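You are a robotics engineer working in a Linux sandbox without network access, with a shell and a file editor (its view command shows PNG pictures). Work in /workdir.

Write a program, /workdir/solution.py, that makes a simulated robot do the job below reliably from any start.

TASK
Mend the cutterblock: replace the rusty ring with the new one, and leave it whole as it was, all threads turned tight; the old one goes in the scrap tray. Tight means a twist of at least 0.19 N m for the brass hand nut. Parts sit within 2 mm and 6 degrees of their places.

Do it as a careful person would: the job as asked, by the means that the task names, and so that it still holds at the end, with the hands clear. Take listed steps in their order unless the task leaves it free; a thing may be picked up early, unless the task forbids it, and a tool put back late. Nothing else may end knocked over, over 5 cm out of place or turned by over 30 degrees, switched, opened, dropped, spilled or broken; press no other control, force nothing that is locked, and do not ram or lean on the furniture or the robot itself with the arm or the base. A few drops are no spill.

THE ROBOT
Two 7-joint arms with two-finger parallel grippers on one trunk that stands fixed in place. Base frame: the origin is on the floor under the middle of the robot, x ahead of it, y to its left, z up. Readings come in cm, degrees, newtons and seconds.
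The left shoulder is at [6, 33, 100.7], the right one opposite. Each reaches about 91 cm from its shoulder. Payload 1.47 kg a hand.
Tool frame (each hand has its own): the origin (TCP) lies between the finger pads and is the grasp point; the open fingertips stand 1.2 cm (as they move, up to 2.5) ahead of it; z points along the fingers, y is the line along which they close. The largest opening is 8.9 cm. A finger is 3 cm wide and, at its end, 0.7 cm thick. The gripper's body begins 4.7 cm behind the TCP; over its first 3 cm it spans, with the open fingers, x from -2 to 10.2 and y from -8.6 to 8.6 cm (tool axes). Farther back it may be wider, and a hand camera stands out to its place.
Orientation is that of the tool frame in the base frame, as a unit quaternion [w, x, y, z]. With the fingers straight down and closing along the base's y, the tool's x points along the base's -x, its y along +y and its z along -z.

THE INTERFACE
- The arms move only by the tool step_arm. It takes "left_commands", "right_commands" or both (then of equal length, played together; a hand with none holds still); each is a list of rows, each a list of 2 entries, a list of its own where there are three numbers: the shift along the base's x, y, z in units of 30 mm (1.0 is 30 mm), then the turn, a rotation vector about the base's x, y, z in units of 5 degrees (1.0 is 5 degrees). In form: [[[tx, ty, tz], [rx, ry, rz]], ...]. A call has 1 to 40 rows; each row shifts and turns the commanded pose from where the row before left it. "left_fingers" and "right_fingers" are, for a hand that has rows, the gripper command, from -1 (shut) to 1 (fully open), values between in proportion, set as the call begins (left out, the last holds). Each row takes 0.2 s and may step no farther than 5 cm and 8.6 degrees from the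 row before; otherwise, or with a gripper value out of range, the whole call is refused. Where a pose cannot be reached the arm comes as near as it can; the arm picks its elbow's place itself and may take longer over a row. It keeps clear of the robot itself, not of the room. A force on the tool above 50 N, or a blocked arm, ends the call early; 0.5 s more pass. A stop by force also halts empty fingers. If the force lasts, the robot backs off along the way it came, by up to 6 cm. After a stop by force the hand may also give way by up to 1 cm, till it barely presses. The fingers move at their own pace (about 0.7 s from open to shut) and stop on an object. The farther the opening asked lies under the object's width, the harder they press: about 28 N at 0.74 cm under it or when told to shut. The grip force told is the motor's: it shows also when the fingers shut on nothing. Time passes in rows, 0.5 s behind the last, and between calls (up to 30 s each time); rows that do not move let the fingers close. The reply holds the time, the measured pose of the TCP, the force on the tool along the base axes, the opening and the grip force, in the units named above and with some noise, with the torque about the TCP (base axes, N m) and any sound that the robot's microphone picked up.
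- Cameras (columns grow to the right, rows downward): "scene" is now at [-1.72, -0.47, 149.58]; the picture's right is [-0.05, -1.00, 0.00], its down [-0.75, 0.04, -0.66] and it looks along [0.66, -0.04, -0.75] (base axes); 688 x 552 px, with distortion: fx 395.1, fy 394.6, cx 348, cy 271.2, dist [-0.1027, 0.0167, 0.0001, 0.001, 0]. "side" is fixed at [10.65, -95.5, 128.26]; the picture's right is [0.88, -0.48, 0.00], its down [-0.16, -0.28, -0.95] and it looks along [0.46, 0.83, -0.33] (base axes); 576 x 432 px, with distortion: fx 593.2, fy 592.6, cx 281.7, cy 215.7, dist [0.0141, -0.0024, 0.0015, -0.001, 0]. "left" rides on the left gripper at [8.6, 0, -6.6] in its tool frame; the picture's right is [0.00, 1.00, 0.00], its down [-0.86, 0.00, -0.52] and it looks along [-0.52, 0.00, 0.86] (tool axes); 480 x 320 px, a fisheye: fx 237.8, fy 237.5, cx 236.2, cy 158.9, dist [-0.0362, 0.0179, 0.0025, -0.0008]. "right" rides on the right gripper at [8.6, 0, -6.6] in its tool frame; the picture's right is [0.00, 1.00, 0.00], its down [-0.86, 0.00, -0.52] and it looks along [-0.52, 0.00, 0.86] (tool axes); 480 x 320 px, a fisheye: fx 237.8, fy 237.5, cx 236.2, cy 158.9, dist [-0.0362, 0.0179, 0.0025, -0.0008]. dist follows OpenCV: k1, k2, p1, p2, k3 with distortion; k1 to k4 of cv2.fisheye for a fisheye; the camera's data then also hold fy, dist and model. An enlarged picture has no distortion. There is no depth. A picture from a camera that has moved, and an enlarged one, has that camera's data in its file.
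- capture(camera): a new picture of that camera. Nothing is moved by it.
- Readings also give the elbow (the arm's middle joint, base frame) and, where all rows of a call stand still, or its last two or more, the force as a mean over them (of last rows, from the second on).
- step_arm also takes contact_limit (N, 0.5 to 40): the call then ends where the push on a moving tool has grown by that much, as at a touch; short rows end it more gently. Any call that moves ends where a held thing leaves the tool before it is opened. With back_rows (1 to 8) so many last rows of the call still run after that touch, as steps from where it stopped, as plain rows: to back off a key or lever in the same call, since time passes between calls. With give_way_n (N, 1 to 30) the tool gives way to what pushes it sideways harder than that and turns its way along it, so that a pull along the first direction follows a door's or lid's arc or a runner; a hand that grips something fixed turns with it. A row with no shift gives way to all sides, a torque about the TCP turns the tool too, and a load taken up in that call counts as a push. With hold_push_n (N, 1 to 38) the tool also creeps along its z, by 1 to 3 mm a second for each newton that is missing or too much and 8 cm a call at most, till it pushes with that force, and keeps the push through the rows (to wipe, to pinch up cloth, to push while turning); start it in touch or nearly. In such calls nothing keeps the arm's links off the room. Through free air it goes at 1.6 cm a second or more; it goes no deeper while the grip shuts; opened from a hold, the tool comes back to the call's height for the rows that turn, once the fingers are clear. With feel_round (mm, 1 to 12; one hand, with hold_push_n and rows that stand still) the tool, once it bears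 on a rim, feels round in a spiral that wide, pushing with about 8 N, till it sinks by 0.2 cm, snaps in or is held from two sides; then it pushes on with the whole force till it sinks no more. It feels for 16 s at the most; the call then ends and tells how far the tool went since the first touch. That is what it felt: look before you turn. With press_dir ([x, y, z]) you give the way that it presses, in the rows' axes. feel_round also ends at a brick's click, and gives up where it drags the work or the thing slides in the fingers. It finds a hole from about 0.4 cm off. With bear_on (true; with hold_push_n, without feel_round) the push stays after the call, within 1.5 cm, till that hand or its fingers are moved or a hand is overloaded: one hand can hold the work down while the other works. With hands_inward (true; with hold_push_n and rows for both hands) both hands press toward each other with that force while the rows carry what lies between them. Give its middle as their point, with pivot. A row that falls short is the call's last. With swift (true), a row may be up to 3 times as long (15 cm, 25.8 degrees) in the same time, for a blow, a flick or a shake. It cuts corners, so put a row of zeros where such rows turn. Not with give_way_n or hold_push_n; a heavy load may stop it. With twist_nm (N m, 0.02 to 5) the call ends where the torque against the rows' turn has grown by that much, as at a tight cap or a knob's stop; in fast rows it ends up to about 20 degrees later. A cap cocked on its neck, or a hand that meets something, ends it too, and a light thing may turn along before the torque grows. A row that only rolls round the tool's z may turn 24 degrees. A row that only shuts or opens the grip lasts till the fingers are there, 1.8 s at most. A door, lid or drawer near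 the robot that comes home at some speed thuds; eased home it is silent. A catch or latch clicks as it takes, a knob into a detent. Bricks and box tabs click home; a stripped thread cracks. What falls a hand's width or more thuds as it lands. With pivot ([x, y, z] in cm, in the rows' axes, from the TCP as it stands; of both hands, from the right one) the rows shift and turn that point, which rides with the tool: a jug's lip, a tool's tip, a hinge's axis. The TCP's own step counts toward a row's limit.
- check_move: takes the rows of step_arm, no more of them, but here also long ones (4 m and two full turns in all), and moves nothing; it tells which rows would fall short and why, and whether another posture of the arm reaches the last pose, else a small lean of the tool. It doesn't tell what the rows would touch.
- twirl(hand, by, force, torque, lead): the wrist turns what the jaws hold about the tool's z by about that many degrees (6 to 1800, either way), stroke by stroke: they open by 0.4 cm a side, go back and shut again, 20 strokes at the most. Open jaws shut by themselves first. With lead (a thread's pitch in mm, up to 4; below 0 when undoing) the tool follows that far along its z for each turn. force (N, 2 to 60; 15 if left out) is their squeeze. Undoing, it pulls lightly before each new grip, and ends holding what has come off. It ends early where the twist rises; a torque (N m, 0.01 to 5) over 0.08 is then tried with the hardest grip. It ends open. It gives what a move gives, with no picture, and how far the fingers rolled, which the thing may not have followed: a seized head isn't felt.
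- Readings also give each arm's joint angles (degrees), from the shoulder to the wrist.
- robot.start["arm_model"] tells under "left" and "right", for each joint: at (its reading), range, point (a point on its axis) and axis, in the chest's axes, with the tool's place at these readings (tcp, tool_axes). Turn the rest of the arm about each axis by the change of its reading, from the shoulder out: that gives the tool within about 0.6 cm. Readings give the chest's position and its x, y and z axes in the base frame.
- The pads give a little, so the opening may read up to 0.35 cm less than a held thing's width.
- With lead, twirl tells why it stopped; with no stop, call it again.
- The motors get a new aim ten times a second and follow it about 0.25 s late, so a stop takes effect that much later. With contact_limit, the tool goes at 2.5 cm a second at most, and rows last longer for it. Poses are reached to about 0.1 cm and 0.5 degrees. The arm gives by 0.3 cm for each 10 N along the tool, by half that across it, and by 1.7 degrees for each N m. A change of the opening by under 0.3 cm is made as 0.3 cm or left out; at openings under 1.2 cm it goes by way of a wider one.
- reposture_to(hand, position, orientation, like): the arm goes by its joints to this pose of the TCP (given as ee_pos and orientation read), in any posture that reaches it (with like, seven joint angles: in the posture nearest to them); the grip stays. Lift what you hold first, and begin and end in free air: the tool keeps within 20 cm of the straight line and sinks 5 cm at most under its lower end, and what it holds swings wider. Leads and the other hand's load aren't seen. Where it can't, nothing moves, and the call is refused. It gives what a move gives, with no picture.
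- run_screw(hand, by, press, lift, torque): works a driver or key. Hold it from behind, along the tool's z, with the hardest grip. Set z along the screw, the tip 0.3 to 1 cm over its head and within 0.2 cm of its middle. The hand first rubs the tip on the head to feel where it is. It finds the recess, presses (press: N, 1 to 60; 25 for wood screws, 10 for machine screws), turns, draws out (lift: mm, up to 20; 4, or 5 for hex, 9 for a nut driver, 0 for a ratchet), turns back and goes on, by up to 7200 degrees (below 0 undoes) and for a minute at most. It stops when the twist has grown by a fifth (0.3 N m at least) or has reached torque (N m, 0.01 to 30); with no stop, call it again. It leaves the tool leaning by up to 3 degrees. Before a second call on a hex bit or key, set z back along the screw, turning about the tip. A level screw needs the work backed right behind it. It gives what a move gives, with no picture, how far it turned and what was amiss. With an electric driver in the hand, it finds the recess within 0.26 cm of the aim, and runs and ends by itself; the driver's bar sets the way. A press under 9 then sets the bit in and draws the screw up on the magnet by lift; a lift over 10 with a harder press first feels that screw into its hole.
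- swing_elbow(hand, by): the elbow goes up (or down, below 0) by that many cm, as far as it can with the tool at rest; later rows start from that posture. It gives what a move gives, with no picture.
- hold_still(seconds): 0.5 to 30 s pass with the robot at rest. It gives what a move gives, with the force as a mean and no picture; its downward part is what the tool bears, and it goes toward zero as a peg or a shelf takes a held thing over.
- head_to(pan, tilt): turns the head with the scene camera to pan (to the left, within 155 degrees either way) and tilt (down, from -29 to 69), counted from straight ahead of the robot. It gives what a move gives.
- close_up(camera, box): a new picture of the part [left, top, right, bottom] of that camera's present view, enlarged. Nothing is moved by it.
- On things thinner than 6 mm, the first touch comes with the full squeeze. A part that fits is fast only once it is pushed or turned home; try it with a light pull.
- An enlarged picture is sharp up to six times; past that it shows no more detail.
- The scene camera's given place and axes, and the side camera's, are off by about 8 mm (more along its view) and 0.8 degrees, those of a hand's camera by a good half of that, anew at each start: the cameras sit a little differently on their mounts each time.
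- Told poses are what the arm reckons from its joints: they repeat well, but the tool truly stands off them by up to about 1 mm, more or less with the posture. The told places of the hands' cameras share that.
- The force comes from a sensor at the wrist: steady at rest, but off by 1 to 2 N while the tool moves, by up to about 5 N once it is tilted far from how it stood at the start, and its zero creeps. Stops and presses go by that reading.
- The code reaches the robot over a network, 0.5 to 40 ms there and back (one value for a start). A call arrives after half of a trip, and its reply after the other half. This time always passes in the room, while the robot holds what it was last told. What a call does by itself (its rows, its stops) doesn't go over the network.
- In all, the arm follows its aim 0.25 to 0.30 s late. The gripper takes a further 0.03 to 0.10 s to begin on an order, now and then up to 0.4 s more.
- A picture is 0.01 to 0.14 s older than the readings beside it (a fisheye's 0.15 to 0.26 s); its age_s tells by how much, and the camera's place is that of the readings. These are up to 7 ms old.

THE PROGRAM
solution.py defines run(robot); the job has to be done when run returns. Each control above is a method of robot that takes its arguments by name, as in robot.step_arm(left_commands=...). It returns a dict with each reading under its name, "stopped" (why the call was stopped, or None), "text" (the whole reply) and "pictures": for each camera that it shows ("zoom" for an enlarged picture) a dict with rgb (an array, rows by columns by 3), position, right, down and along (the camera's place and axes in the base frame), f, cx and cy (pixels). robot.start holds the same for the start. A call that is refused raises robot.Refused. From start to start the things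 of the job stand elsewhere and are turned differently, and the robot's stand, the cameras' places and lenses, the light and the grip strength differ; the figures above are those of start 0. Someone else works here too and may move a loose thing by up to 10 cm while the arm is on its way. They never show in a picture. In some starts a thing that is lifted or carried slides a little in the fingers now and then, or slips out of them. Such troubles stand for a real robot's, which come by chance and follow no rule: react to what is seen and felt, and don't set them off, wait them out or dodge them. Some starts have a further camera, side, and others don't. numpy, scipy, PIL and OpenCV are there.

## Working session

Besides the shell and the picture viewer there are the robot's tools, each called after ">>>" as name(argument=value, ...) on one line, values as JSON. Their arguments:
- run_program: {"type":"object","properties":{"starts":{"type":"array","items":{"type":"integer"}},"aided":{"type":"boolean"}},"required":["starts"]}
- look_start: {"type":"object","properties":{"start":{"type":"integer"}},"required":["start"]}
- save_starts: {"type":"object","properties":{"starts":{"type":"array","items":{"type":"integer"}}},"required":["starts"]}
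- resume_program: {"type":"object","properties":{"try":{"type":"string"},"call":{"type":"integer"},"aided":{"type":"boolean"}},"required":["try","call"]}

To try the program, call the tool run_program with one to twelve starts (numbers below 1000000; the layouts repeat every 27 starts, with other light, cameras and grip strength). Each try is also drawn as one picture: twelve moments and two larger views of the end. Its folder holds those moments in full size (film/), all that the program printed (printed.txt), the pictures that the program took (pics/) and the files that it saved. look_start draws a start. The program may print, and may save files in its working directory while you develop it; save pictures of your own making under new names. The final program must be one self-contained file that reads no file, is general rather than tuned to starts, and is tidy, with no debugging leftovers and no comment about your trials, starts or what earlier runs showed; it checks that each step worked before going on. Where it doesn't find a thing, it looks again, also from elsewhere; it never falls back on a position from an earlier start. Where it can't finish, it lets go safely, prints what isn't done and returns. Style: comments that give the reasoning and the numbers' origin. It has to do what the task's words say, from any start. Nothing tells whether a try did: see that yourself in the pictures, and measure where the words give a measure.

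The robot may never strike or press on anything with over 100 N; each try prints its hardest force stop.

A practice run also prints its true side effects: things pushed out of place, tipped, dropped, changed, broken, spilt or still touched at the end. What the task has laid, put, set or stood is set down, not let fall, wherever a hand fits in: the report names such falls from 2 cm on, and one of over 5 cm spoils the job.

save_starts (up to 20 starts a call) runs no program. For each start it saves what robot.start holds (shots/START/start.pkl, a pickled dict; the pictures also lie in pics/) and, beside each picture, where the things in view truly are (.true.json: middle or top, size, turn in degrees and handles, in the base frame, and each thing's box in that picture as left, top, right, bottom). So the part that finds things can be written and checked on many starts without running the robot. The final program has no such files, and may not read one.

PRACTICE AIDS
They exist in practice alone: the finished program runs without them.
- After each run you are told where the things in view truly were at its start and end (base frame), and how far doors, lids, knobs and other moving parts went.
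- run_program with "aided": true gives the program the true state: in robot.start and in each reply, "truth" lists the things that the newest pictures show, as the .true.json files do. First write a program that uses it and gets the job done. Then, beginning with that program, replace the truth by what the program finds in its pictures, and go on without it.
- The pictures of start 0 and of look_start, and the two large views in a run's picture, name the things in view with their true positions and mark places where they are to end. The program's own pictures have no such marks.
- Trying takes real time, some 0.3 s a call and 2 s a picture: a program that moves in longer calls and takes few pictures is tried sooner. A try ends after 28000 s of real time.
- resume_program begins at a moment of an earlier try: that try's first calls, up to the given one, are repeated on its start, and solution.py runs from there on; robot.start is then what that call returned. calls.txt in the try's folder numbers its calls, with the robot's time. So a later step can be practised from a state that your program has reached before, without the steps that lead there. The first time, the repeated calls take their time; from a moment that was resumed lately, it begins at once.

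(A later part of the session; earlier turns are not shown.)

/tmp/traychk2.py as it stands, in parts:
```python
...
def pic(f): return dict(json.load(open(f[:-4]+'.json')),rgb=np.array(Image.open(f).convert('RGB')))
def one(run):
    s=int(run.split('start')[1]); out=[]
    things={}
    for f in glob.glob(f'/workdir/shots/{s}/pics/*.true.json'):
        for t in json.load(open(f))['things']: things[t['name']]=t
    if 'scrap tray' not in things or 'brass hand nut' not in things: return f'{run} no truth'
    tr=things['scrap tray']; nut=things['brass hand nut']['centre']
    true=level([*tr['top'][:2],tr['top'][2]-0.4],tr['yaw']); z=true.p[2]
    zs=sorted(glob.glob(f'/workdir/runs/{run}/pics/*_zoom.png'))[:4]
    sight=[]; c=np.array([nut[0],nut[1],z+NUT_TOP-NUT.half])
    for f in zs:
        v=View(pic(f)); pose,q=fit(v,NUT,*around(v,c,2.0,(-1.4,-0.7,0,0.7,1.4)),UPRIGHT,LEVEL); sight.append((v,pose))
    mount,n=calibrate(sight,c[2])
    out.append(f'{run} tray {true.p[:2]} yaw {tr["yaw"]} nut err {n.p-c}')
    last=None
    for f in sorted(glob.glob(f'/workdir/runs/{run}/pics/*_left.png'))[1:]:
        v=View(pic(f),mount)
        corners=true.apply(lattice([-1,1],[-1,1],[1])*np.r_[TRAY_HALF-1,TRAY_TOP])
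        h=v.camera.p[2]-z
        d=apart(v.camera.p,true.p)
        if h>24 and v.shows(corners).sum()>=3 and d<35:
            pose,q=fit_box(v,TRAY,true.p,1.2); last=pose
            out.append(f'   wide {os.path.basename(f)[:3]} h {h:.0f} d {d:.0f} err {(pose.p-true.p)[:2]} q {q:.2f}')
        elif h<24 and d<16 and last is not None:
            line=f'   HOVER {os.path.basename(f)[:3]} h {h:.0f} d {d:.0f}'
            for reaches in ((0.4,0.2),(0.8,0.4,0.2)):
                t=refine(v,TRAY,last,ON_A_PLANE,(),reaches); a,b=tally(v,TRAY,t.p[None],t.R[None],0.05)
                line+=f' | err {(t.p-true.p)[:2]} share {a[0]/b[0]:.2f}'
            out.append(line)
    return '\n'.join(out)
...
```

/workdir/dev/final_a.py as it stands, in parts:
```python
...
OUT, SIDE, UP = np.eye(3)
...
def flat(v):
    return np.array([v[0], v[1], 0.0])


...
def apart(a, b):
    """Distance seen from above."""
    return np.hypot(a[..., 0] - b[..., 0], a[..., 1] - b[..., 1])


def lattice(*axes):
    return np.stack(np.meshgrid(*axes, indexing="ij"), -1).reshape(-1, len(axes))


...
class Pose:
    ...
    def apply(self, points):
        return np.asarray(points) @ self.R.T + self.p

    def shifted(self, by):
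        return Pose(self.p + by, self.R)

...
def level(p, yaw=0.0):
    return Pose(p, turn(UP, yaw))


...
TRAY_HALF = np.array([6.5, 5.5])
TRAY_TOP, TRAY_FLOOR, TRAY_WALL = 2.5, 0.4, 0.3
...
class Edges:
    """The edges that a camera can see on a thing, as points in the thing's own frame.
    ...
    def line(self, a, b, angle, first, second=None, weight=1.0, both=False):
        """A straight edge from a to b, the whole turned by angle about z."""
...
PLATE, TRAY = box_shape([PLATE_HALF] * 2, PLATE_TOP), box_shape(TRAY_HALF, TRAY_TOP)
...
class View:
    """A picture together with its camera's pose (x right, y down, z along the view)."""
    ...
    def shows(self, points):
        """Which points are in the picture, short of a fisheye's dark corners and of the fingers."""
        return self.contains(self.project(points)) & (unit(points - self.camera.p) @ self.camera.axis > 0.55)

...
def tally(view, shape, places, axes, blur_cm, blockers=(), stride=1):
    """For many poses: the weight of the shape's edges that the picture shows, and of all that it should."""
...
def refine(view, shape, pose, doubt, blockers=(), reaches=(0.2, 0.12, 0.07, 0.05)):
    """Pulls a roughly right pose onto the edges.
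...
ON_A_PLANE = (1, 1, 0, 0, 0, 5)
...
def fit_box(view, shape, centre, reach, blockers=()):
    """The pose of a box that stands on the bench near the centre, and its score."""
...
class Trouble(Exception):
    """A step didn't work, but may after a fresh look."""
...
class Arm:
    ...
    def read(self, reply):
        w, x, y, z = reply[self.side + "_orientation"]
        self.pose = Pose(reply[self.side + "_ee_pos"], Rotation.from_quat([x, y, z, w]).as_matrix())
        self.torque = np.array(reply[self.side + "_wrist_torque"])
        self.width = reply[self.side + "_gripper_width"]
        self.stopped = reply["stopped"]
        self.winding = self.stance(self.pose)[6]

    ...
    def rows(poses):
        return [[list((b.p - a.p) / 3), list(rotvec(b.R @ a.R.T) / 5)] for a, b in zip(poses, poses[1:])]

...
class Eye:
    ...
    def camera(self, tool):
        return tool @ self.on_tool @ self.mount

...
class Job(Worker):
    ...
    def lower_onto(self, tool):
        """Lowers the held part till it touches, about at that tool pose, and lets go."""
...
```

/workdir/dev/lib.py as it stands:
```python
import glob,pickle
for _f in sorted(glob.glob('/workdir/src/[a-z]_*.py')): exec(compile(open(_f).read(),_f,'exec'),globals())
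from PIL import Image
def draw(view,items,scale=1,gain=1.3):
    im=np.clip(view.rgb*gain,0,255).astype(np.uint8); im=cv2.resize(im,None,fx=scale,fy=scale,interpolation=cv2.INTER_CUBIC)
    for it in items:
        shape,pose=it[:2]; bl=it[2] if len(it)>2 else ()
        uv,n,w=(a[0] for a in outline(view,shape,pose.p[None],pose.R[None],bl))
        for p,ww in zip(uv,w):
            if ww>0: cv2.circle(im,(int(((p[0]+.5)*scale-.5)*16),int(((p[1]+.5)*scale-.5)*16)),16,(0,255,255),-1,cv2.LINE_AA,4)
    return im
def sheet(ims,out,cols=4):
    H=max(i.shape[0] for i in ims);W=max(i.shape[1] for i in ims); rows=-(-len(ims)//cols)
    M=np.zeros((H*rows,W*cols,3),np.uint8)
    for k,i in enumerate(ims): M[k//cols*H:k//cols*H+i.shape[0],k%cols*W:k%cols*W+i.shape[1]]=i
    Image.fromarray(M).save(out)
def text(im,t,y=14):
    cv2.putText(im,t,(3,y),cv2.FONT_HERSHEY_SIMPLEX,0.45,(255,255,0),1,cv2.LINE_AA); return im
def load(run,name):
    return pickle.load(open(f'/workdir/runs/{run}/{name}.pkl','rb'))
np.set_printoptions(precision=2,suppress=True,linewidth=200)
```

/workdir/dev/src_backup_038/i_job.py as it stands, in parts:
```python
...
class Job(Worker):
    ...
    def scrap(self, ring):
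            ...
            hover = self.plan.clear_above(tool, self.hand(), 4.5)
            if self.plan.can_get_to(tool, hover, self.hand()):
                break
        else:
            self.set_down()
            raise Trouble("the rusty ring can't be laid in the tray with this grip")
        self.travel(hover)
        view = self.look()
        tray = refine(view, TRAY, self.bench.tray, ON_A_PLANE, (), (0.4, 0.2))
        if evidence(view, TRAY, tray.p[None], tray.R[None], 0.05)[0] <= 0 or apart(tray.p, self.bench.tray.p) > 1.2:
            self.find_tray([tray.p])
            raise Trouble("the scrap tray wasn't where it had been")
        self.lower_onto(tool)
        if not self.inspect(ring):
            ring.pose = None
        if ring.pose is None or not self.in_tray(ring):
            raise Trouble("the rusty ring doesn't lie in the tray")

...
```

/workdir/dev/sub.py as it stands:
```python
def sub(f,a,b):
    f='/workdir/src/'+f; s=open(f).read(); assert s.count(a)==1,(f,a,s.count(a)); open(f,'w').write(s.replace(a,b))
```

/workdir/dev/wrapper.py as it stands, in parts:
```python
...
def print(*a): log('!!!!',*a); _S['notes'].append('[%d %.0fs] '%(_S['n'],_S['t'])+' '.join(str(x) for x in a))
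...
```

```bash
cd /workdir && python3 - <<'EOF'
s=open('/tmp/traychk2.py').read()
s=s.replace("true=level([*tr['top'][:2],tr['top'][2]-0.4],tr['yaw'])","true=level([*(tr.get('top') or tr['centre'])[:2],74.0],tr['yaw'])").replace('Pool(6)','Pool(2)')
open('/tmp/traychk2.py','w').write(s)
EOF
time python3 /tmp/traychk2.py
```

```text
045_start1000 tray [59.3 -9.2] yaw -118.0 nut err [-0.03  0.04  0.  ]
   wide 031 h 34 d 10 err [0.23 0.14] q 0.99
   wide 034 h 34 d 25 err [-0.23  0.21] q 0.98
   wide 196 h 34 d 10 err [0.2  0.13] q 1.00
   HOVER 210 h 14 d 9 | err [0.06 0.12] share 0.66 | err [0.06 0.12] share 0.66
   wide 382 h 34 d 10 err [-0.05 -0.1 ] q 0.99
045_start1001 tray [ 62.5 -14.2] yaw -127.0 nut err [ 0.11 -0.06  0.  ]
   wide 032 h 33 d 13 err [0.01 0.2 ] q 0.99
   wide 036 h 33 d 25 err [-0.14  0.12] q 0.94
   wide 199 h 33 d 13 err [0.04 0.21] q 0.99
   HOVER 214 h 15 d 8 | err [-0.04  0.04] share 0.66 | err [-0.06  0.03] share 0.66
   wide 385 h 33 d 13 err [-0.09 -0.17] q 0.99
045_start1002 tray [77.3 -3. ] yaw -110.0 nut err [0.04 0.01 0.  ]
   wide 032 h 33 d 17 err [-0.22  0.25] q 0.95
   wide 035 h 33 d 17 err [-0.15  0.25] q 0.97
   wide 197 h 33 d 18 err [-0.18  0.31] q 0.94
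   HOVER 212 h 17 d 5 | err [-0.15  0.38] share 0.63 | err [-0.25  0.1 ] share 0.74
   wide 388 h 33 d 18 err [-0.21  0.01] q 0.93
045_start1003 tray [ 68.9 -12.8] yaw -98.0 nut err [-0.05 -0.09  0.  ]
   wide 032 h 33 d 16 err [-0.3  -0.09] q 0.99
   wide 035 h 33 d 27 err [-0.3  0.2] q 0.98
   wide 197 h 33 d 16 err [-0.33 -0.1 ] q 0.98
   HOVER 211 h 16 d 6 | err [-0.27 -0.08] share 0.69 | err [-0.26 -0.08] share 0.69
   wide 387 h 33 d 17 err [-0.22 -0.3 ] q 0.93
045_start1004 tray [70.4 -2.2] yaw -100.0 nut err [-0.05 -0.06  0.  ]
   wide 010 h 33 d 19 err [-0.12  0.35] q 0.95
   wide 031 h 33 d 13 err [ 0.06 -0.12] q 0.99
   wide 041 h 33 d 27 err [-0.26  0.14] q 0.98
   wide 201 h 33 d 13 err [0.13 0.26] q 0.99
   HOVER 215 h 15 d 8 | err [0.1  0.16] share 0.69 | err [ 0.23 -0.11] share 0.73
   wide 391 h 33 d 13 err [-0.18  0.13] q 0.98
045_start1005 tray [ 65.8 -20.8] yaw -79.0 nut err [-0.05 -0.11  0.  ]
   wide 032 h 33 d 18 err [-0.23 -0.46] q 0.93
   wide 035 h 33 d 32 err [-0.07  0.13] q 0.87
   wide 196 h 33 d 18 err [ 0.1  -0.39] q 0.91
   HOVER 211 h 17 d 3 | err [ 0.05 -0.25] share 0.60 | err [-0.17 -0.02] share 0.79
   wide 393 h 33 d 19 err [-0.03  0.07] q 0.95
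045_start1006 tray [65.2 -8.7] yaw -112.0 nut err [-0.05 -0.06 -0.  ]
   wide 030 h 34 d 12 err [0.06 0.2 ] q 1.00
   wide 034 h 34 d 21 err [-0.33  0.16] q 0.98
   wide 198 h 34 d 13 err [-0.04 -0.09] q 0.99
   HOVER 212 h 16 d 8 | err [-0.09 -0.04] share 0.69 | err [ 0.12 -0.13] share 0.67
   wide 390 h 34 d 13 err [-0.21 -0.18] q 0.99
045_start1007 tray [70.4 -5. ] yaw -166.0 nut err [ 0.04  0.02 -0.  ]
   wide 031 h 34 d 14 err [0.07 0.57] q 0.91
   wide 035 h 34 d 28 err [-0.08  0.55] q 0.94
   wide 200 h 34 d 14 err [-0.04 -0.08] q 0.94
   HOVER 215 h 18 d 6 | err [-0.06  0.04] share 0.69 | err [-0.04  0.27] share 0.78
   wide 390 h 34 d 14 err [-0.48  0.44] q 0.95
045_start1008 tray [ 69.8 -22.8] yaw -65.0 nut err [-0.13 -0.05  0.  ]
   wide 031 h 34 d 23 err [-0.36  0.04] q 0.98
   wide 035 h 34 d 27 err [-0.23  0.11] q 0.98
   wide 197 h 33 d 22 err [-0.39  0.02] q 0.99
   HOVER 211 h 18 d 1 | err [-0.35  0.06] share 0.78 | err [-0.26  0.09] share 0.82
   wide 388 h 33 d 23 err [-0.47  0.07] q 0.93
045_start1009 tray [66.3  2.9] yaw -99.0 nut err [-0.1  0.1  0. ]
   wide 031 h 33 d 10 err [-0.39  0.42] q 1.00
   wide 041 h 33 d 29 err [-0.51 -0.15] q 0.93
   wide 201 h 33 d 10 err [-0.37  0.48] q 0.99
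   HOVER 216 h 13 d 9 | err [-0.35  0.24] share 0.66 | err [-0.35  0.24] share 0.66
   HOVER 241 h 18 d 14 | err [-0.17  0.59] share 0.93 | err [-0.17  0.59] share 0.93
   wide 412 h 33 d 10 err [ 0.05 -0.18] q 1.00
045_start1010 tray [ 69.7 -18.2] yaw -82.0 nut err [-0.02  0.09 -0.  ]
   wide 031 h 34 d 20 err [-0.17  0.11] q 0.99
   wide 035 h 34 d 29 err [-0.07  0.2 ] q 0.88
   wide 197 h 34 d 20 err [-0.19  0.08] q 0.99
   HOVER 211 h 19 d 3 | err [-0.29  0.09] share 0.78 | err [-0.15  0.16] share 0.80
   wide 307 h 34 d 21 err [-0.21  0.04] q 0.91
   wide 406 h 34 d 20 err [-0.03  0.21] q 0.95
045_start1011 tray [64.9 -2. ] yaw -69.0 nut err [ 0.1  -0.06  0.  ]
   wide 032 h 33 d 9 err [-0.06  0.05] q 1.00
   wide 036 h 33 d 32 err [-0.04  0.06] q 0.80
   wide 196 h 33 d 9 err [-0.01  0.06] q 1.00
   HOVER 211 h 14 d 8 | err [ 0.06 -0.01] share 0.70 | err [ 0.06 -0.01] share 0.70
   wide 387 h 33 d 10 err [-0.1  -0.02] q 0.99
046_start1012 tray [62.4 -7.6] yaw -95.0 nut err [-0.1  -0.09 -0.  ]
   wide 032 h 34 d 11 err [-0.34  0.28] q 0.99
   wide 036 h 34 d 20 err [-0.27  0.07] q 0.99
   wide 198 h 34 d 11 err [-0.37  0.28] q 0.99
   HOVER 212 h 14 d 9 | err [-0.44  0.24] share 0.51 | err [-0.21  0.22] share 0.64
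   wide 387 h 34 d 11 err [-0.49  0.05] q 1.00
046_start1013 tray [74.9 -6.3] yaw -73.0 nut err [ 0.05 -0.06  0.  ]
   wide 032 h 33 d 17 err [-0.31  0.25] q 0.94
   wide 036 h 33 d 24 err [-0.17 -0.09] q 0.98
   wide 197 h 33 d 18 err [-0.35  0.23] q 0.94
   HOVER 211 h 17 d 5 | err [-0.31  0.15] share 0.71 | err [-0.31  0.16] share 0.71
   wide 383 h 33 d 18 err [0.05 0.23] q 0.95
046_start1014 tray [ 59.6 -14.9] yaw -107.0 nut err [0.05 0.18 0.  ]
   wide 032 h 34 d 12 err [0.06 0.56] q 0.99
   wide 036 h 34 d 26 err [-0.27  0.51] q 0.99
   wide 197 h 34 d 12 err [-0.08  0.7 ] q 0.99
   HOVER 212 h 15 d 7 | err [-0.05  0.62] share 0.54 | err [-0.13  0.32] share 0.71
   wide 385 h 34 d 11 err [-0.17 -0.  ] q 0.99
046_start1015 tray [ 60.5 -12.7] yaw -165.0 nut err [-0.04 -0.08 -0.  ]
   wide 031 h 34 d 12 err [0.3  0.45] q 0.99
   wide 035 h 34 d 23 err [0.4  0.19] q 0.98
   wide 201 h 34 d 12 err [ 0.1  -0.11] q 0.97
   HOVER 215 h 16 d 9 | err [ 0.08 -0.12] share 0.73 | err [ 0.08 -0.12] share 0.73
   wide 244 h 34 d 22 err [ 0.49 -0.12] q 0.94
   HOVER 262 h 19 d 10 | err [ 0.39 -0.14] share 0.97 | err [ 0.26 -0.08] share 0.98
   wide 460 h 34 d 12 err [ 0.08 -0.31] q 0.99
046_start1016 tray [73.2 -3. ] yaw -78.0 nut err [ 0.06 -0.   -0.  ]
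   wide 031 h 34 d 15 err [-0.16  0.58] q 0.96
   wide 035 h 34 d 19 err [-0.02  0.22] q 0.99
   wide 198 h 34 d 15 err [-0.14  0.59] q 0.94
   HOVER 212 h 17 d 6 | err [0.01 0.57] share 0.59 | err [0.08 0.28] share 0.74
   wide 386 h 34 d 15 err [-0.08  0.  ] q 0.92
046_start1017 tray [58.4 -0.1] yaw -107.0 nut err [0.07 0.   0.  ]
   wide 032 h 33 d 10 err [0.06 0.4 ] q 1.00
   wide 035 h 33 d 25 err [0.08 0.2 ] q 0.99
   wide 197 h 33 d 10 err [-0.    0.39] q 1.00
   HOVER 212 h 14 d 9 | err [0.11 0.3 ] share 0.65 | err [0.12 0.3 ] share 0.65
   wide 388 h 34 d 9 err [-0.02 -0.19] q 1.00
046_start1018 tray [ 68.1 -24.5] yaw -112.0 nut err [0.05 0.07 0.  ]
   wide 032 h 33 d 22 err [-0.1  0.7] q 0.94
   wide 036 h 33 d 25 err [-0.26  0.32] q 0.95
   wide 198 h 33 d 22 err [-0.09  0.74] q 0.93
   HOVER 212 h 18 d 2 | err [-0.02  0.78] share 0.53 | err [-0.16  0.42] share 0.72
   wide 396 h 33 d 23 err [-0.31 -0.01] q 0.92
046_start1019 tray [ 59.6 -10.6] yaw -77.0 nut err [0.08 0.12 0.  ]
   wide 032 h 34 d 11 err [0.43 0.55] q 1.00
   wide 035 h 34 d 26 err [0.49 0.55] q 0.96
   wide 197 h 34 d 11 err [0.43 0.55] q 1.00
   wide 213 h 34 d 11 err [0.41 0.58] q 1.00
   HOVER 230 h 14 d 10 | err [0.48 0.41] share 0.52 | err [0.16 0.23] share 0.69
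   wide 234 h 26 d 9 err [0.17 0.37] q 1.00
   HOVER 239 h 14 d 10 | err [0.35 0.21] share 0.69 | err [0.35 0.19] share 0.69
   wide 437 h 34 d 10 err [-0.08  0.15] q 0.99
real	0m22.093s
user	0m40.011s
sys	0m2.032s
```

```bash
cd /workdir && python3 - <<'EOF'
s=open('/tmp/traychk2.py').read()
head=s[:s.index("    out.append(f'{run} tray")]
body='''
    res={k:[] for k in MODELS}; hov={k:[] for k in MODELS}; last={}
    for f in sorted(glob.glob(f'/workdir/runs/{run}/pics/*_left.png'))[1:-1]:
        v=View(pic(f),mount)
        corners=true.apply(lattice([-1,1],[-1,1],[1])*np.r_[TRAY_HALF-1,TRAY_TOP])
        h=v.camera.p[2]-z; d=apart(v.camera.p,true.p)
        for k,M in MODELS.items():
            if h>24 and v.shows(corners).sum()>=3 and d<24:
                pose,q=fit_box(v,M,true.p+[0.13,-0.17,0],1.2); last[k]=pose
                res[k].append((apart(pose.p,true.p),q))
            elif h<20 and d<10.5 and k in last:
                t=refine(v,M,last[k],ON_A_PLANE,(),(0.8,0.4,0.2)); a,b=tally(v,M,t.p[None],t.R[None],0.05)
                hov[k].append((apart(t.p,true.p),a[0]/b[0]))
    return res,hov
def tray_model(inner,floor):
    s=Edges()
    for a in range(0,360,90):
        x,y=TRAY_HALF if a%180==0 else TRAY_HALF[::-1]
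        s.line([x,1-y,TRAY_TOP],[x,y-1,TRAY_TOP],a,UP,OUT)
        s.line([x,1-y,0],[x,y-1,0],a,OUT)
        if inner: s.line([x-0.3,1-y,TRAY_TOP],[x-0.3,y-1,TRAY_TOP],a,UP,weight=inner)
        if floor: s.line([x-0.3,1-y,TRAY_FLOOR],[x-0.3,y-1,TRAY_FLOOR],a,-OUT,weight=floor)
    s.rows=s.rows[::3]; return s
MODELS={'old':TRAY,'inner1':tray_model(1,0),'inner.5':tray_model(.5,0),'inner+floor':tray_model(.5,.5),'floor':tray_model(0,.5)}
runs=[os.path.basename(r) for r in sorted(glob.glob('/workdir/runs/04[56]_start*')) if int(r.split('start')[1])<1020]
with Pool(2) as p: R=p.map(one,runs)
for k in MODELS:
    w=np.array(sum((r[0][k] for r in R),[])); h=np.array(sum((r[1][k] for r in R),[]))
    print(f'{k:12s} wide err mean {w[:,0].mean():.2f} max {w[:,0].max():.2f} q min {w[:,1].min():.2f} | hover err mean {h[:,0].mean():.2f} max {h[:,0].max():.2f} share min {h[:,1].min():.2f}')
'''
open('/tmp/traychk3.py','w').write(head+body)
EOF
time python3 /tmp/traychk3.py
```

```text
old          wide err mean 0.38 max 0.66 q min 0.85 | hover err mean 0.24 max 0.41 share min 0.63
inner1       wide err mean 0.42 max 0.74 q min 0.93 | hover err mean 0.34 max 0.64 share min 0.54
inner.5      wide err mean 0.41 max 0.76 q min 0.90 | hover err mean 0.29 max 0.58 share min 0.54
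inner+floor  wide err mean 0.38 max 0.72 q min 0.91 | hover err mean 0.27 max 0.48 share min 0.52
floor        wide err mean 0.39 max 0.72 q min 0.92 | hover err mean 0.27 max 0.50 share min 0.50
real	0m49.525s
user	1m21.096s
sys	0m8.242s
```

```bash
cd /workdir && cp -r src dev/src_backup_046 && python3 - <<'EOF'
exec(open('/workdir/dev/sub.py').read())
sub('i_job.py','''        tray = refine(view, TRAY, self.bench.tray, ON_A_PLANE, (), (0.4, 0.2))
''','''        # From high up the rim's inner edge passes for its outer one, which puts the tray off by up to 0.7 cm.
        tray = refine(view, TRAY, self.bench.tray, ON_A_PLANE, (), (0.8, 0.4, 0.2))
''')
EOF
grep -n "self.lower_onto(tool)" -B8 -A3 src/i_job.py | tail -16
```

```text
150-                        if rest % 180:      # it will have tipped or rolled
151-                            part.pose = None
152-                        return
--
279-            raise Trouble("the rusty ring can't be laid in the tray with this grip")
280-        self.travel(hover)
281-        view = self.look()
282-        # From high up the rim's inner edge passes for its outer one, which puts the tray off by up to 0.7 cm.
283-        tray = refine(view, TRAY, self.bench.tray, ON_A_PLANE, (), (0.8, 0.4, 0.2))
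284-        if evidence(view, TRAY, tray.p[None], tray.R[None], 0.05)[0] <= 0 or apart(tray.p, self.bench.tray.p) > 1.2:
285-            self.find_tray([tray.p])
286-            raise Trouble("the scrap tray wasn't where it had been")
287:        self.lower_onto(tool)
288-        if not self.inspect(ring):
289-            ring.pose = None
290-        if ring.pose is None or not self.in_tray(ring):
```

```bash
cd /workdir && python3 - <<'EOF'
exec(open('/workdir/dev/sub.py').read())
sub('i_job.py','''        # From high up the rim's inner edge passes for its outer one, which puts the tray off by up to 0.7 cm.
''','''        # A look from high up places the tray only to about 0.7 cm, so this close one has to search that far.
''')
sub('i_job.py','''            raise Trouble("the scrap tray wasn't where it had been")
        self.lower_onto(tool)
''','''            raise Trouble("the scrap tray wasn't where it had been")
        tool, self.bench.tray = tool.shifted(flat(tray.p - self.bench.tray.p)), tray
        self.lower_onto(tool)
''')
EOF
python3 dev/build.py final && diff solution.py dev/final_a.py; awk 'length>120' solution.py | wc -l; python3 -m py_compile solution.py && md5sum solution.py && cp solution.py dev/final_b.py
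```

```text
1945 lines
1763,1764c1763
<         # A look from high up places the tray only to about 0.7 cm, so this close one has to search that far.
<         tray = refine(view, TRAY, self.bench.tray, ON_A_PLANE, (), (0.8, 0.4, 0.2))
---
>         tray = refine(view, TRAY, self.bench.tray, ON_A_PLANE, (), (0.4, 0.2))
1768d1766
<         tool, self.bench.tray = tool.shifted(flat(tray.p - self.bench.tray.p)), tray
0
e7608df317b699f9a7a4dde4218ac9a2  solution.py
```

>>> run_program(starts=[1024,1025,1026,1027,1028,1029,1030,1031,1032,1033,1034,1035])

```text
start 1024: the program ran to its end; ended at 642 s after 404 calls; force stops 0; side effects: none; picture: runs/048_start1024/film.png
truly, at the start (base frame, cm): ring middle [74.5, 22.0, 77.1], turned -70.0 degrees; ring middle [74.5, 22.0, 78.5], turned -50.0 degrees; ring middle [74.5, 22.0, 79.9], turned -30.0 degrees; ring middle [74.5, 22.0, 81.3], turned -10.0 degrees; ring middle [70.7, 6.6, 74.9], turned 125.0 degrees; ring middle [74.5, 22.0, 84.1], turned 30.0 degrees; top collar middle [74.5, 22.0, 85.2], turned 50.0 degrees; guide bearing middle [74.5, 22.0, 86.5], turned -90.0 degrees; brass hand nut middle [74.5, 22.0, 88.1], turned -90.0 degrees; rusty ring middle [74.5, 22.0, 82.7], turned 10.0 degrees; scrap tray top [81.3, -8.2, 74.4], turned -83.0 degrees
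truly, at the end (base frame, cm): ring middle [74.5, 22.0, 77.1], turned -69.0 degrees; ring middle [74.5, 22.0, 78.5], turned -49.0 degrees; ring middle [74.5, 22.0, 79.9], turned -28.0 degrees; ring middle [74.5, 22.0, 81.3], turned -7.0 degrees; ring middle [74.5, 22.0, 82.7], turned -168.0 degrees; ring middle [74.5, 22.0, 84.1], turned 31.0 degrees; top collar middle [74.5, 22.0, 85.2], turned 50.0 degrees; guide bearing middle [74.5, 22.0, 86.5], turned -91.0 degrees; brass hand nut middle [74.5, 22.0, 88.2], turned -164.0 degrees; rusty ring middle [81.1, -8.1, 75.3], turned -24.0 degrees; scrap tray top [81.3, -8.2, 74.4], turned -83.0 degrees; setting stand middle [74.5, 22.0, 81.2], turned -90.0 degrees; grooved post middle [63.5, -50.5, 82.3], turned -90.0 degrees
Trying again: the nut slipped out of the fingers
Trying again: the collar slipped out of the fingers
Trying again: the collar slipped out of the fingers
The cutterblock is mended.

start 1025: the program ran to its end; ended at 548 s after 340 calls; force stops 0; side effects: none; picture: runs/048_start1025/film.png
truly, at the start (base frame, cm): ring middle [74.5, 22.0, 77.1], turned -70.0 degrees; ring middle [74.5, 22.0, 78.5], turned -50.0 degrees; ring middle [74.5, 22.0, 79.9], turned -30.0 degrees; ring middle [74.5, 22.0, 81.3], turned -10.0 degrees; ring middle [70.4, 5.0, 74.9], turned -15.0 degrees; ring middle [74.5, 22.0, 84.1], turned 30.0 degrees; top collar middle [74.5, 22.0, 85.2], turned 50.0 degrees; guide bearing middle [74.5, 22.0, 86.5], turned -90.0 degrees; brass hand nut middle [74.5, 22.0, 88.1], turned -90.0 degrees; rusty ring middle [74.5, 22.0, 82.7], turned 10.0 degrees; scrap tray top [71.0, -11.7, 74.4], turned -103.0 degrees; scrap tray middle [71.0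, -11.7, 75.2], turned -103.0 degrees
truly, at the end (base frame, cm): ring middle [74.5, 22.0, 77.1], turned -70.0 degrees; ring middle [74.5, 22.0, 78.5], turned -50.0 degrees; ring middle [74.5, 22.0, 79.9], turned -30.0 degrees; ring middle [74.5, 22.0, 81.3], turned -10.0 degrees; ring middle [74.5, 22.0, 82.7], turned 9.0 degrees; ring middle [74.5, 22.0, 84.1], turned 29.0 degrees; top collar middle [74.5, 22.0, 85.2], turned 48.0 degrees; guide bearing middle [74.5, 22.0, 86.5], turned -90.0 degrees; brass hand nut middle [74.5, 22.0, 88.2], turned 50.0 degrees; rusty ring middle [70.7, -11.6, 75.3], turned -9.0 degrees; scrap tray top [71.0, -11.7, 74.4], turned -103.0 degrees; setting stand middle [74.5, 22.0, 81.2], turned -90.0 degrees; grooved post middle [63.5, -50.5, 82.3], turned -90.0 degrees
Trying again: the nut slipped out of the fingers
The cutterblock is mended.

start 1026: the program ran to its end; ended at 563 s after 353 calls; force stops 0; side effects: none; picture: runs/048_start1026/film.png
truly, at the start (base frame, cm): ring middle [69.5, 17.0, 77.1], turned -70.0 degrees; ring middle [69.5, 17.0, 78.5], turned -50.0 degrees; ring middle [69.5, 17.0, 79.9], turned -30.0 degrees; ring middle [69.5, 17.0, 81.3], turned -10.0 degrees; ring middle [60.5, 2.2, 74.9], turned 75.0 degrees; ring middle [69.5, 17.0, 84.1], turned 30.0 degrees; top collar middle [69.5, 17.0, 85.2], turned 50.0 degrees; guide bearing middle [69.5, 17.0, 86.5], turned -90.0 degrees; brass hand nut middle [69.5, 17.0, 88.1], turned -90.0 degrees; rusty ring middle [69.5, 17.0, 82.7], turned 10.0 degrees; scrap tray top [63.0, -11.3, 74.4], turned -111.0 degrees; setting stand middle [69.5, 17.0, 81.2], turned -90.0 degrees; scrap tray middle [63.0, -11.3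, 75.2], turned -111.0 degrees
truly, at the end (base frame, cm): ring middle [69.5, 17.0, 77.1], turned -70.0 degrees; ring middle [69.5, 17.0, 78.5], turned -50.0 degrees; ring middle [69.5, 17.0, 79.9], turned -30.0 degrees; ring middle [69.5, 17.0, 81.3], turned -10.0 degrees; ring middle [69.5, 17.0, 82.7], turned 10.0 degrees; ring middle [69.5, 17.0, 84.1], turned -150.0 degrees; top collar middle [69.5, 17.0, 85.2], turned 49.0 degrees; guide bearing middle [69.5, 17.0, 86.5], turned -90.0 degrees; brass hand nut middle [69.5, 17.0, 88.2], turned 45.0 degrees; rusty ring middle [63.4, -11.5, 75.3], turned -14.0 degrees; scrap tray top [63.0, -11.3, 74.4], turned -111.0 degrees; setting stand middle [69.5, 17.0, 81.2], turned -90.0 degrees; grooved post middle [58.5, -55.5, 82.3], turned -90.0 degrees; grooved post middle [58.5, -60.5, 82.3], turned 0.0 degrees
The cutterblock is mended.

start 1027: the program ran to its end; ended at 600 s after 370 calls; force stops 0; side effects: none; picture: runs/048_start1027/film.png
truly, at the start (base frame, cm): ring middle [69.5, 12.0, 77.1], turned -70.0 degrees; ring middle [69.5, 12.0, 78.5], turned -50.0 degrees; ring middle [69.5, 12.0, 79.9], turned -30.0 degrees; ring middle [69.5, 12.0, 81.3], turned -10.0 degrees; ring middle [57.1, 7.3, 74.9], turned 83.0 degrees; ring middle [69.5, 12.0, 84.1], turned 30.0 degrees; top collar middle [69.5, 12.0, 85.2], turned 50.0 degrees; guide bearing middle [69.5, 12.0, 86.5], turned -90.0 degrees; brass hand nut middle [69.5, 12.0, 88.1], turned -90.0 degrees; rusty ring middle [69.5, 12.0, 82.7], turned 10.0 degrees; scrap tray top [59.3, -9.2, 74.4], turned -118.0 degrees; scrap tray middle [59.3, -9.2, 75.2], turned -118.0 degrees
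truly, at the end (base frame, cm): ring middle [69.5, 12.0, 77.1], turned -71.0 degrees; ring middle [69.5, 12.0, 78.5], turned -51.0 degrees; ring middle [69.5, 12.0, 79.9], turned -32.0 degrees; ring middle [69.5, 12.0, 81.3], turned -13.0 degrees; ring middle [69.5, 12.0, 82.7], turned 8.0 degrees; ring middle [69.5, 12.0, 84.1], turned 29.0 degrees; top collar middle [69.5, 12.0, 85.2], turned 50.0 degrees; guide bearing middle [69.5, 12.0, 86.5], turned -87.0 degrees; brass hand nut middle [69.5, 12.0, 88.2], turned 82.0 degrees; rusty ring middle [59.5, -9.2, 75.3], turned -78.0 degrees; scrap tray top [59.3, -9.2, 74.4], turned -118.0 degrees; grooved post middle [58.5, -60.5, 82.3], turned -90.0 degrees; setting stand middle [69.5, 12.0, 81.2], turned -90.0 degrees
Trying again: the nut slipped out of the fingers
The cutterblock is mended.

start 1028: the program ran to its end; ended at 563 s after 348 calls; force stops 0; side effects: none; picture: runs/048_start1028/film.png
truly, at the start (base frame, cm): ring middle [69.5, 12.0, 77.1], turned -70.0 degrees; ring middle [69.5, 12.0, 78.5], turned -50.0 degrees; ring middle [69.5, 12.0, 79.9], turned -30.0 degrees; ring middle [69.5, 12.0, 81.3], turned -10.0 degrees; ring middle [55.3, 2.1, 74.9], turned -127.0 degrees; ring middle [69.5, 12.0, 84.1], turned 30.0 degrees; top collar middle [69.5, 12.0, 85.2], turned 50.0 degrees; guide bearing middle [69.5, 12.0, 86.5], turned -90.0 degrees; brass hand nut middle [69.5, 12.0, 88.1], turned -90.0 degrees; rusty ring middle [69.5, 12.0, 82.7], turned 10.0 degrees; scrap tray top [62.5, -14.2, 74.4], turned -127.0 degrees
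truly, at the end (base frame, cm): ring middle [69.5, 12.0, 77.1], turned -71.0 degrees; ring middle [69.5, 12.0, 78.5], turned -50.0 degrees; ring middle [69.5, 12.0, 79.9], turned -30.0 degrees; ring middle [69.5, 12.0, 81.3], turned -9.0 degrees; ring middle [69.5, 12.0, 82.7], turned -170.0 degrees; ring middle [69.5, 12.0, 84.1], turned 29.0 degrees; top collar middle [69.5, 12.0, 85.2], turned 49.0 degrees; guide bearing middle [69.5, 12.0, 86.5], turned -90.0 degrees; brass hand nut middle [69.5, 12.0, 88.2], turned 138.0 degrees; rusty ring middle [62.3, -14.1, 75.3], turned -20.0 degrees; scrap tray top [62.5, -14.3, 74.4], turned -127.0 degrees; grooved post middle [58.5, -60.5, 82.3], turned -90.0 degrees; setting stand middle [69.5, 12.0, 81.2], turned -90.0 degrees
The cutterblock is mended.

start 1029: the program ran to its end; ended at 549 s after 347 calls; force stops 0; side effects: none; picture: runs/048_start1029/film.png
truly, at the start (base frame, cm): ring middle [74.5, 27.0, 77.1], turned -70.0 degrees; ring middle [74.5, 27.0, 78.5], turned -50.0 degrees; ring middle [74.5, 27.0, 79.9], turned -30.0 degrees; ring middle [74.5, 27.0, 81.3], turned -10.0 degrees; ring middle [60.5, 10.8, 74.9], turned 100.0 degrees; ring middle [74.5, 27.0, 84.1], turned 30.0 degrees; top collar middle [74.5, 27.0, 85.2], turned 50.0 degrees; guide bearing middle [74.5, 27.0, 86.5], turned -90.0 degrees; brass hand nut middle [74.5, 27.0, 88.1], turned -90.0 degrees; rusty ring middle [74.5, 27.0, 82.7], turned 10.0 degrees; scrap tray top [77.3, -3.0, 74.4], turned -110.0 degrees
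truly, at the end (base frame, cm): ring middle [74.5, 27.0, 77.1], turned -69.0 degrees; ring middle [74.5, 27.0, 78.5], turned -49.0 degrees; ring middle [74.5, 27.0, 79.9], turned -28.0 degrees; ring middle [74.5, 27.0, 81.3], turned -7.0 degrees; ring middle [74.5, 27.0, 82.7], turned 12.0 degrees; ring middle [74.5, 27.0, 84.1], turned 32.0 degrees; top collar middle [74.5, 27.0, 85.2], turned 51.0 degrees; guide bearing middle [74.5, 27.0, 86.5], turned -91.0 degrees; brass hand nut middle [74.5, 27.0, 88.2], turned 114.0 degrees; rusty ring middle [76.8, -2.7, 75.3], turned -7.0 degrees; scrap tray top [77.3, -3.0, 74.4], turned -110.0 degrees; setting stand middle [74.5, 27.0, 81.2], turned -90.0 degrees; grooved post middle [63.5, -45.5, 82.3], turned -90.0 degrees; grooved post middle [63.5, -50.5, 82.3], turned 0.0 degrees
The cutterblock is mended.

start 1030: the program ran to its end; ended at 586 s after 370 calls; force stops 0; side effects: none; picture: runs/048_start1030/film.png
truly, at the start (base frame, cm): ring middle [69.5, 17.0, 77.1], turned -70.0 degrees; ring middle [69.5, 17.0, 78.5], turned -50.0 degrees; ring middle [69.5, 17.0, 79.9], turned -30.0 degrees; ring middle [69.5, 17.0, 81.3], turned -10.0 degrees; ring middle [58.2, 5.5, 74.9], turned 14.0 degrees; ring middle [69.5, 17.0, 84.1], turned 30.0 degrees; top collar middle [69.5, 17.0, 85.2], turned 50.0 degrees; guide bearing middle [69.5, 17.0, 86.5], turned -90.0 degrees; brass hand nut middle [69.5, 17.0, 88.1], turned -90.0 degrees; rusty ring middle [69.5, 17.0, 82.7], turned 10.0 degrees; scrap tray top [68.9, -12.8, 74.4], turned -98.0 degrees
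truly, at the end (base frame, cm): ring middle [69.5, 17.0, 77.1], turned -70.0 degrees; ring middle [69.5, 17.0, 78.5], turned -51.0 degrees; ring middle [69.5, 17.0, 79.9], turned -31.0 degrees; ring middle [69.5, 17.0, 81.3], turned -12.0 degrees; ring middle [69.5, 17.0, 82.7], turned 9.0 degrees; ring middle [69.5, 17.0, 84.1], turned 30.0 degrees; top collar middle [69.5, 17.0, 85.2], turned 51.0 degrees; guide bearing middle [69.5, 17.0, 86.5], turned -90.0 degrees; brass hand nut middle [69.5, 17.0, 88.2], turned 52.0 degrees; rusty ring middle [68.6, -12.8, 75.3], turned -16.0 degrees; scrap tray top [68.9, -12.8, 74.4], turned -98.0 degrees; setting stand middle [69.5, 17.0, 81.2], turned -90.0 degrees; grooved post middle [58.5, -55.5, 82.3], turned -90.0 degrees; grooved post middle [58.5, -60.5, 82.3], turned 0.0 degrees
Trying again: the ring slipped out of the fingers
The cutterblock is mended.

start 1031: the program ran to its end; ended at 544 s after 345 calls; force stops 0; side effects: none; picture: runs/048_start1031/film.png
truly, at the start (base frame, cm): ring middle [69.5, 17.0, 77.1], turned -70.0 degrees; ring middle [69.5, 17.0, 78.5], turned -50.0 degrees; ring middle [69.5, 17.0, 79.9], turned -30.0 degrees; ring middle [69.5, 17.0, 81.3], turned -10.0 degrees; ring middle [58.4, 2.9, 74.9], turned -33.0 degrees; ring middle [69.5, 17.0, 84.1], turned 30.0 degrees; top collar middle [69.5, 17.0, 85.2], turned 50.0 degrees; guide bearing middle [69.5, 17.0, 86.5], turned -90.0 degrees; brass hand nut middle [69.5, 17.0, 88.1], turned -90.0 degrees; rusty ring middle [69.5, 17.0, 82.7], turned 10.0 degrees; scrap tray top [70.4, -2.2, 74.4], turned -100.0 degrees
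truly, at the end (base frame, cm): ring middle [69.5, 17.0, 77.1], turned -71.0 degrees; ring middle [69.5, 17.0, 78.5], turned -51.0 degrees; ring middle [69.5, 17.0, 79.9], turned -32.0 degrees; ring middle [69.5, 17.0, 81.3], turned -12.0 degrees; ring middle [69.5, 17.0, 82.7], turned 9.0 degrees; ring middle [69.5, 17.0, 84.1], turned 29.0 degrees; top collar middle [69.5, 17.0, 85.2], turned 50.0 degrees; guide bearing middle [69.5, 17.0, 86.5], turned -90.0 degrees; brass hand nut middle [69.5, 17.0, 88.2], turned 43.0 degrees; rusty ring middle [70.8, -2.3, 75.3], turned -9.0 degrees; scrap tray top [70.4, -2.2, 74.4], turned -100.0 degrees; setting stand middle [69.5, 17.0, 81.2], turned -90.0 degrees; grooved post middle [58.5, -55.5, 82.3], turned -90.0 degrees; grooved post middle [58.5, -60.5, 82.3], turned 0.0 degrees
The cutterblock is mended.

start 1032: the program ran to its end; ended at 561 s after 347 calls; force stops 0; side effects: none; picture: runs/048_start1032/film.png
truly, at the start (base frame, cm): ring middle [69.5, 12.0, 77.1], turned -70.0 degrees; ring middle [69.5, 12.0, 78.5], turned -50.0 degrees; ring middle [69.5, 12.0, 79.9], turned -30.0 degrees; ring middle [69.5, 12.0, 81.3], turned -10.0 degrees; ring middle [55.5, 3.3, 74.9], turned 155.0 degrees; ring middle [69.5, 12.0, 84.1], turned 30.0 degrees; top collar middle [69.5, 12.0, 85.2], turned 50.0 degrees; guide bearing middle [69.5, 12.0, 86.5], turned -90.0 degrees; brass hand nut middle [69.5, 12.0, 88.1], turned -90.0 degrees; rusty ring middle [69.5, 12.0, 82.7], turned 10.0 degrees; scrap tray top [65.8, -20.8, 74.4], turned -79.0 degrees; scrap tray middle [65.8, -20.8, 75.2], turned -79.0 degrees
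truly, at the end (base frame, cm): ring middle [69.5, 12.0, 77.1], turned -70.0 degrees; ring middle [69.5, 12.0, 78.5], turned -50.0 degrees; ring middle [69.5, 12.0, 79.9], turned -30.0 degrees; ring middle [69.5, 12.0, 81.3], turned -10.0 degrees; ring middle [69.5, 12.0, 82.7], turned -170.0 degrees; ring middle [69.5, 12.0, 84.1], turned 30.0 degrees; top collar middle [69.5, 12.0, 85.2], turned 50.0 degrees; guide bearing middle [69.5, 12.0, 86.5], turned -91.0 degrees; brass hand nut middle [69.5, 12.0, 88.2], turned 48.0 degrees; rusty ring middle [65.8, -20.8, 75.3], turned -22.0 degrees; scrap tray top [65.8, -20.8, 74.4], turned -79.0 degrees; grooved post middle [58.5, -60.5, 82.3], turned -90.0 degrees; setting stand middle [69.5, 12.0, 81.2], turned -90.0 degrees
The cutterblock is mended.

start 1033: the program ran to its end; ended at 553 s after 344 calls; force stops 0; side effects: none; picture: runs/048_start1033/film.png
truly, at the start (base frame, cm): ring middle [69.5, 22.0, 77.1], turned -70.0 degrees; ring middle [69.5, 22.0, 78.5], turned -50.0 degrees; ring middle [69.5, 22.0, 79.9], turned -30.0 degrees; ring middle [69.5, 22.0, 81.3], turned -10.0 degrees; ring middle [61.0, 5.2, 74.9], turned -21.0 degrees; ring middle [69.5, 22.0, 84.1], turned 30.0 degrees; top collar middle [69.5, 22.0, 85.2], turned 50.0 degrees; guide bearing middle [69.5, 22.0, 86.5], turned -90.0 degrees; brass hand nut middle [69.5, 22.0, 88.1], turned -90.0 degrees; rusty ring middle [69.5, 22.0, 82.7], turned 10.0 degrees; scrap tray top [65.2, -8.7, 74.4], turned -112.0 degrees; scrap tray middle [65.2, -8.7, 75.2], turned -112.0 degrees
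truly, at the end (base frame, cm): ring middle [69.5, 22.0, 77.1], turned -70.0 degrees; ring middle [69.5, 22.0, 78.5], turned -51.0 degrees; ring middle [69.5, 22.0, 79.9], turned -31.0 degrees; ring middle [69.5, 22.0, 81.3], turned -12.0 degrees; ring middle [69.5, 22.0, 82.7], turned 9.0 degrees; ring middle [69.5, 22.0, 84.1], turned 30.0 degrees; top collar middle [69.5, 22.0, 85.2], turned 51.0 degrees; guide bearing middle [69.5, 22.0, 86.5], turned -90.0 degrees; brass hand nut middle [69.5, 22.0, 88.2], turned 47.0 degrees; rusty ring middle [65.1, -8.7, 75.3], turned -15.0 degrees; scrap tray top [65.2, -8.7, 74.4], turned -112.0 degrees; setting stand middle [69.5, 22.0, 81.2], turned -90.0 degrees; grooved post middle [58.5, -50.5, 82.3], turned -90.0 degrees; grooved post middle [58.5, -55.5, 82.3], turned 0.0 degrees; grooved post middle [58.5, -60.5, 82.3], turned 90.0 degrees
The cutterblock is mended.

start 1034: the program ran to its end; ended at 558 s after 348 calls; force stops 0; side effects: none; picture: runs/048_start1034/film.png
truly, at the start (base frame, cm): ring middle [69.5, 17.0, 77.1], turned -70.0 degrees; ring middle [69.5, 17.0, 78.5], turned -50.0 degrees; ring middle [69.5, 17.0, 79.9], turned -30.0 degrees; ring middle [69.5, 17.0, 81.3], turned -10.0 degrees; ring middle [55.6, 7.3, 74.9], turned 27.0 degrees; ring middle [69.5, 17.0, 84.1], turned 30.0 degrees; top collar middle [69.5, 17.0, 85.2], turned 50.0 degrees; guide bearing middle [69.5, 17.0, 86.5], turned -90.0 degrees; brass hand nut middle [69.5, 17.0, 88.1], turned -90.0 degrees; rusty ring middle [69.5, 17.0, 82.7], turned 10.0 degrees; scrap tray top [70.4, -5.0, 74.4], turned -166.0 degrees
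truly, at the end (base frame, cm): ring middle [69.5, 17.0, 77.1], turned -70.0 degrees; ring middle [69.5, 17.0, 78.5], turned -49.0 degrees; ring middle [69.5, 17.0, 79.9], turned -29.0 degrees; ring middle [69.5, 17.0, 81.3], turned -9.0 degrees; ring middle [69.5, 17.0, 82.7], turned 10.0 degrees; ring middle [69.5, 17.0, 84.1], turned 29.0 degrees; top collar middle [69.5, 17.0, 85.2], turned 49.0 degrees; guide bearing middle [69.5, 17.0, 86.5], turned -91.0 degrees; brass hand nut middle [69.5, 17.0, 88.2], turned 46.0 degrees; rusty ring middle [70.3, -4.5, 75.3], turned 5.0 degrees; scrap tray top [70.3, -4.8, 74.4], turned -166.0 degrees; setting stand middle [69.5, 17.0, 81.2], turned -90.0 degrees; grooved post middle [58.5, -55.5, 82.3], turned -90.0 degrees; grooved post middle [58.5, -60.5, 82.3], turned 0.0 degrees
The cutterblock is mended.

start 1035: the program ran to its end; ended at 565 s after 349 calls; force stops 0; side effects: none; picture: runs/048_start1035/film.png
truly, at the start (base frame, cm): ring middle [69.5, 7.0, 77.1], turned -70.0 degrees; ring middle [69.5, 7.0, 78.5], turned -50.0 degrees; ring middle [69.5, 7.0, 79.9], turned -30.0 degrees; ring middle [69.5, 7.0, 81.3], turned -10.0 degrees; ring middle [62.9, -7.0, 74.9], turned 66.0 degrees; ring middle [69.5, 7.0, 84.1], turned 30.0 degrees; top collar middle [69.5, 7.0, 85.2], turned 50.0 degrees; guide bearing middle [69.5, 7.0, 86.5], turned -90.0 degrees; brass hand nut middle [69.5, 7.0, 88.1], turned -90.0 degrees; rusty ring middle [69.5, 7.0, 82.7], turned 10.0 degrees; scrap tray top [69.8, -22.8, 74.4], turned -65.0 degrees
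truly, at the end (base frame, cm): ring middle [69.5, 7.0, 77.1], turned -70.0 degrees; ring middle [69.5, 7.0, 78.5], turned -49.0 degrees; ring middle [69.5, 7.0, 79.9], turned -29.0 degrees; ring middle [69.5, 7.0, 81.3], turned -8.0 degrees; ring middle [69.5, 7.0, 82.7], turned 11.0 degrees; ring middle [69.5, 7.0, 84.1], turned 30.0 degrees; top collar middle [69.5, 7.0, 85.2], turned 49.0 degrees; guide bearing middle [69.5, 7.0, 86.5], turned -92.0 degrees; brass hand nut middle [69.5, 7.0, 88.2], turned 127.0 degrees; rusty ring middle [69.5, -22.7, 75.3], turned -22.0 degrees; scrap tray top [69.8, -22.8, 74.4], turned -65.0 degrees
The cutterblock is mended.
```

```bash
cd /workdir; cat dev/e_break.py; cat dev/build.py; cat dev/state.py | head -50; for s in 1024 1028 1035; do tail -3 runs/048_start$s/calls.txt; done
python3 - <<'EOF'
from PIL import Image, ImageDraw
import glob
def ends(pattern,out):
    runs=sorted(glob.glob(pattern)); M=Image.new('RGB',(4*400,3*400))
    for k,r in enumerate(runs):
        z=sorted(glob.glob(r+'/pics/*_zoom.png'))
        a=Image.open(z[-2]).convert('RGB').resize((200,200)); b=Image.open(z[-1]).convert('RGB').resize((200,200))
        f=Image.open(sorted(glob.glob(r+'/film/*.png'))[-1]).convert('RGB'); w,h=f.size
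        f=f.crop((0,int(h*.12),w,int(h*.12)+w//2)).resize((400,200))
        x,y=k%4*400,k//4*400; M.paste(f,(x,y)); M.paste(a,(x,y+200)); M.paste(b,(x+200,y+200))
        ImageDraw.Draw(M).text((x+3,y+3),r[-4:],fill='yellow')
    M.save(out)
ends('runs/048_start*','/tmp/e48.png'); ends('runs/046_start*','/tmp/e46.png')
EOF
```

```text
def experiment(job):
    nut=[p for p in job.bench.parts if p.shape is NUT][0]; a=job.arm
    job.round_nut(nut,180); idle=a.torque[2]; T=[]
    for i in range(22):
        a.roll(2); T.append('%.2f'%(a.torque[2]-idle))
    print(' '.join(T))
"""build.py [final] | [experiment.py [run call]]"""
import glob,sys,base64
s=''.join(open(f).read()+('' if i==-1 else '\n') for i,f in enumerate(sorted(glob.glob('/workdir/src/[a-z]_*.py'))))
import re
s=re.sub(r'\n{4,}','\n\n\n',s).rstrip()+'\n'
s=re.sub(r'\n+# -------','\n\n\n# -------',s)
a=sys.argv[1:]
if a!=['final']:
    s+=open('/workdir/dev/wrapper.py').read()
    if a: s+='\n'+open(a[0]).read()
    if len(a)>1: s+='\nSTATE_CALL=%d\nSTATE=%r\n'%(int(a[2]),base64.b64encode(open('/workdir/runs/%s/state_%03d.bin'%(a[1],int(a[2])),'rb').read()))
open('/workdir/solution.py','w').write(s); compile(s,'solution.py','exec'); print(len(s.splitlines()),'lines')
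exec(open('/workdir/dev/lib.py').read())
import zlib,io
def state(run,n):
    class U(pickle.Unpickler):
        def persistent_load(s,i): return None if i=='robot' else globals()[i]
    return U(io.BytesIO(zlib.decompress(open(f'/workdir/runs/{run}/state_{n:03d}.bin','rb').read()))).load()
def bmap(job,out='/tmp/a.png'):
    b=job.bench; im=np.zeros(b.bare.shape+(3,),np.uint8); im[b.bare]=(0,110,0); im[b.top_mask()]=(0,170,0); im[b.to_tall==0]=(200,0,0)
    im[b.room()>6]+=np.uint8([0,40,120])
    for p in b.lying(): im[apart(CELLS,p.pose.p)<p.shape.radius]=(200,200,200)
    im[apart(CELLS,b.stand.p)<1]=(255,255,0)
    if b.tray is not None: im[np.abs(b.outside_tray(CELLS))<.4]=(255,120,120)
    for s in job.plan.spots(9): im[apart(CELLS,s)<.8]=(255,0,255)
    im=cv2.resize(im[::-1,::-1],None,fx=3,fy=3,interpolation=0)
    if out: Image.fromarray(im).save(out)
    return im
402 634.8 s close_up
403 637.0 s step_arm
404 642.2 s step_arm
346 554.3 s close_up
347 557.5 s step_arm
348 563.2 s step_arm
347 556.5 s close_up
348 559.0 s step_arm
349 564.7 s step_arm
```

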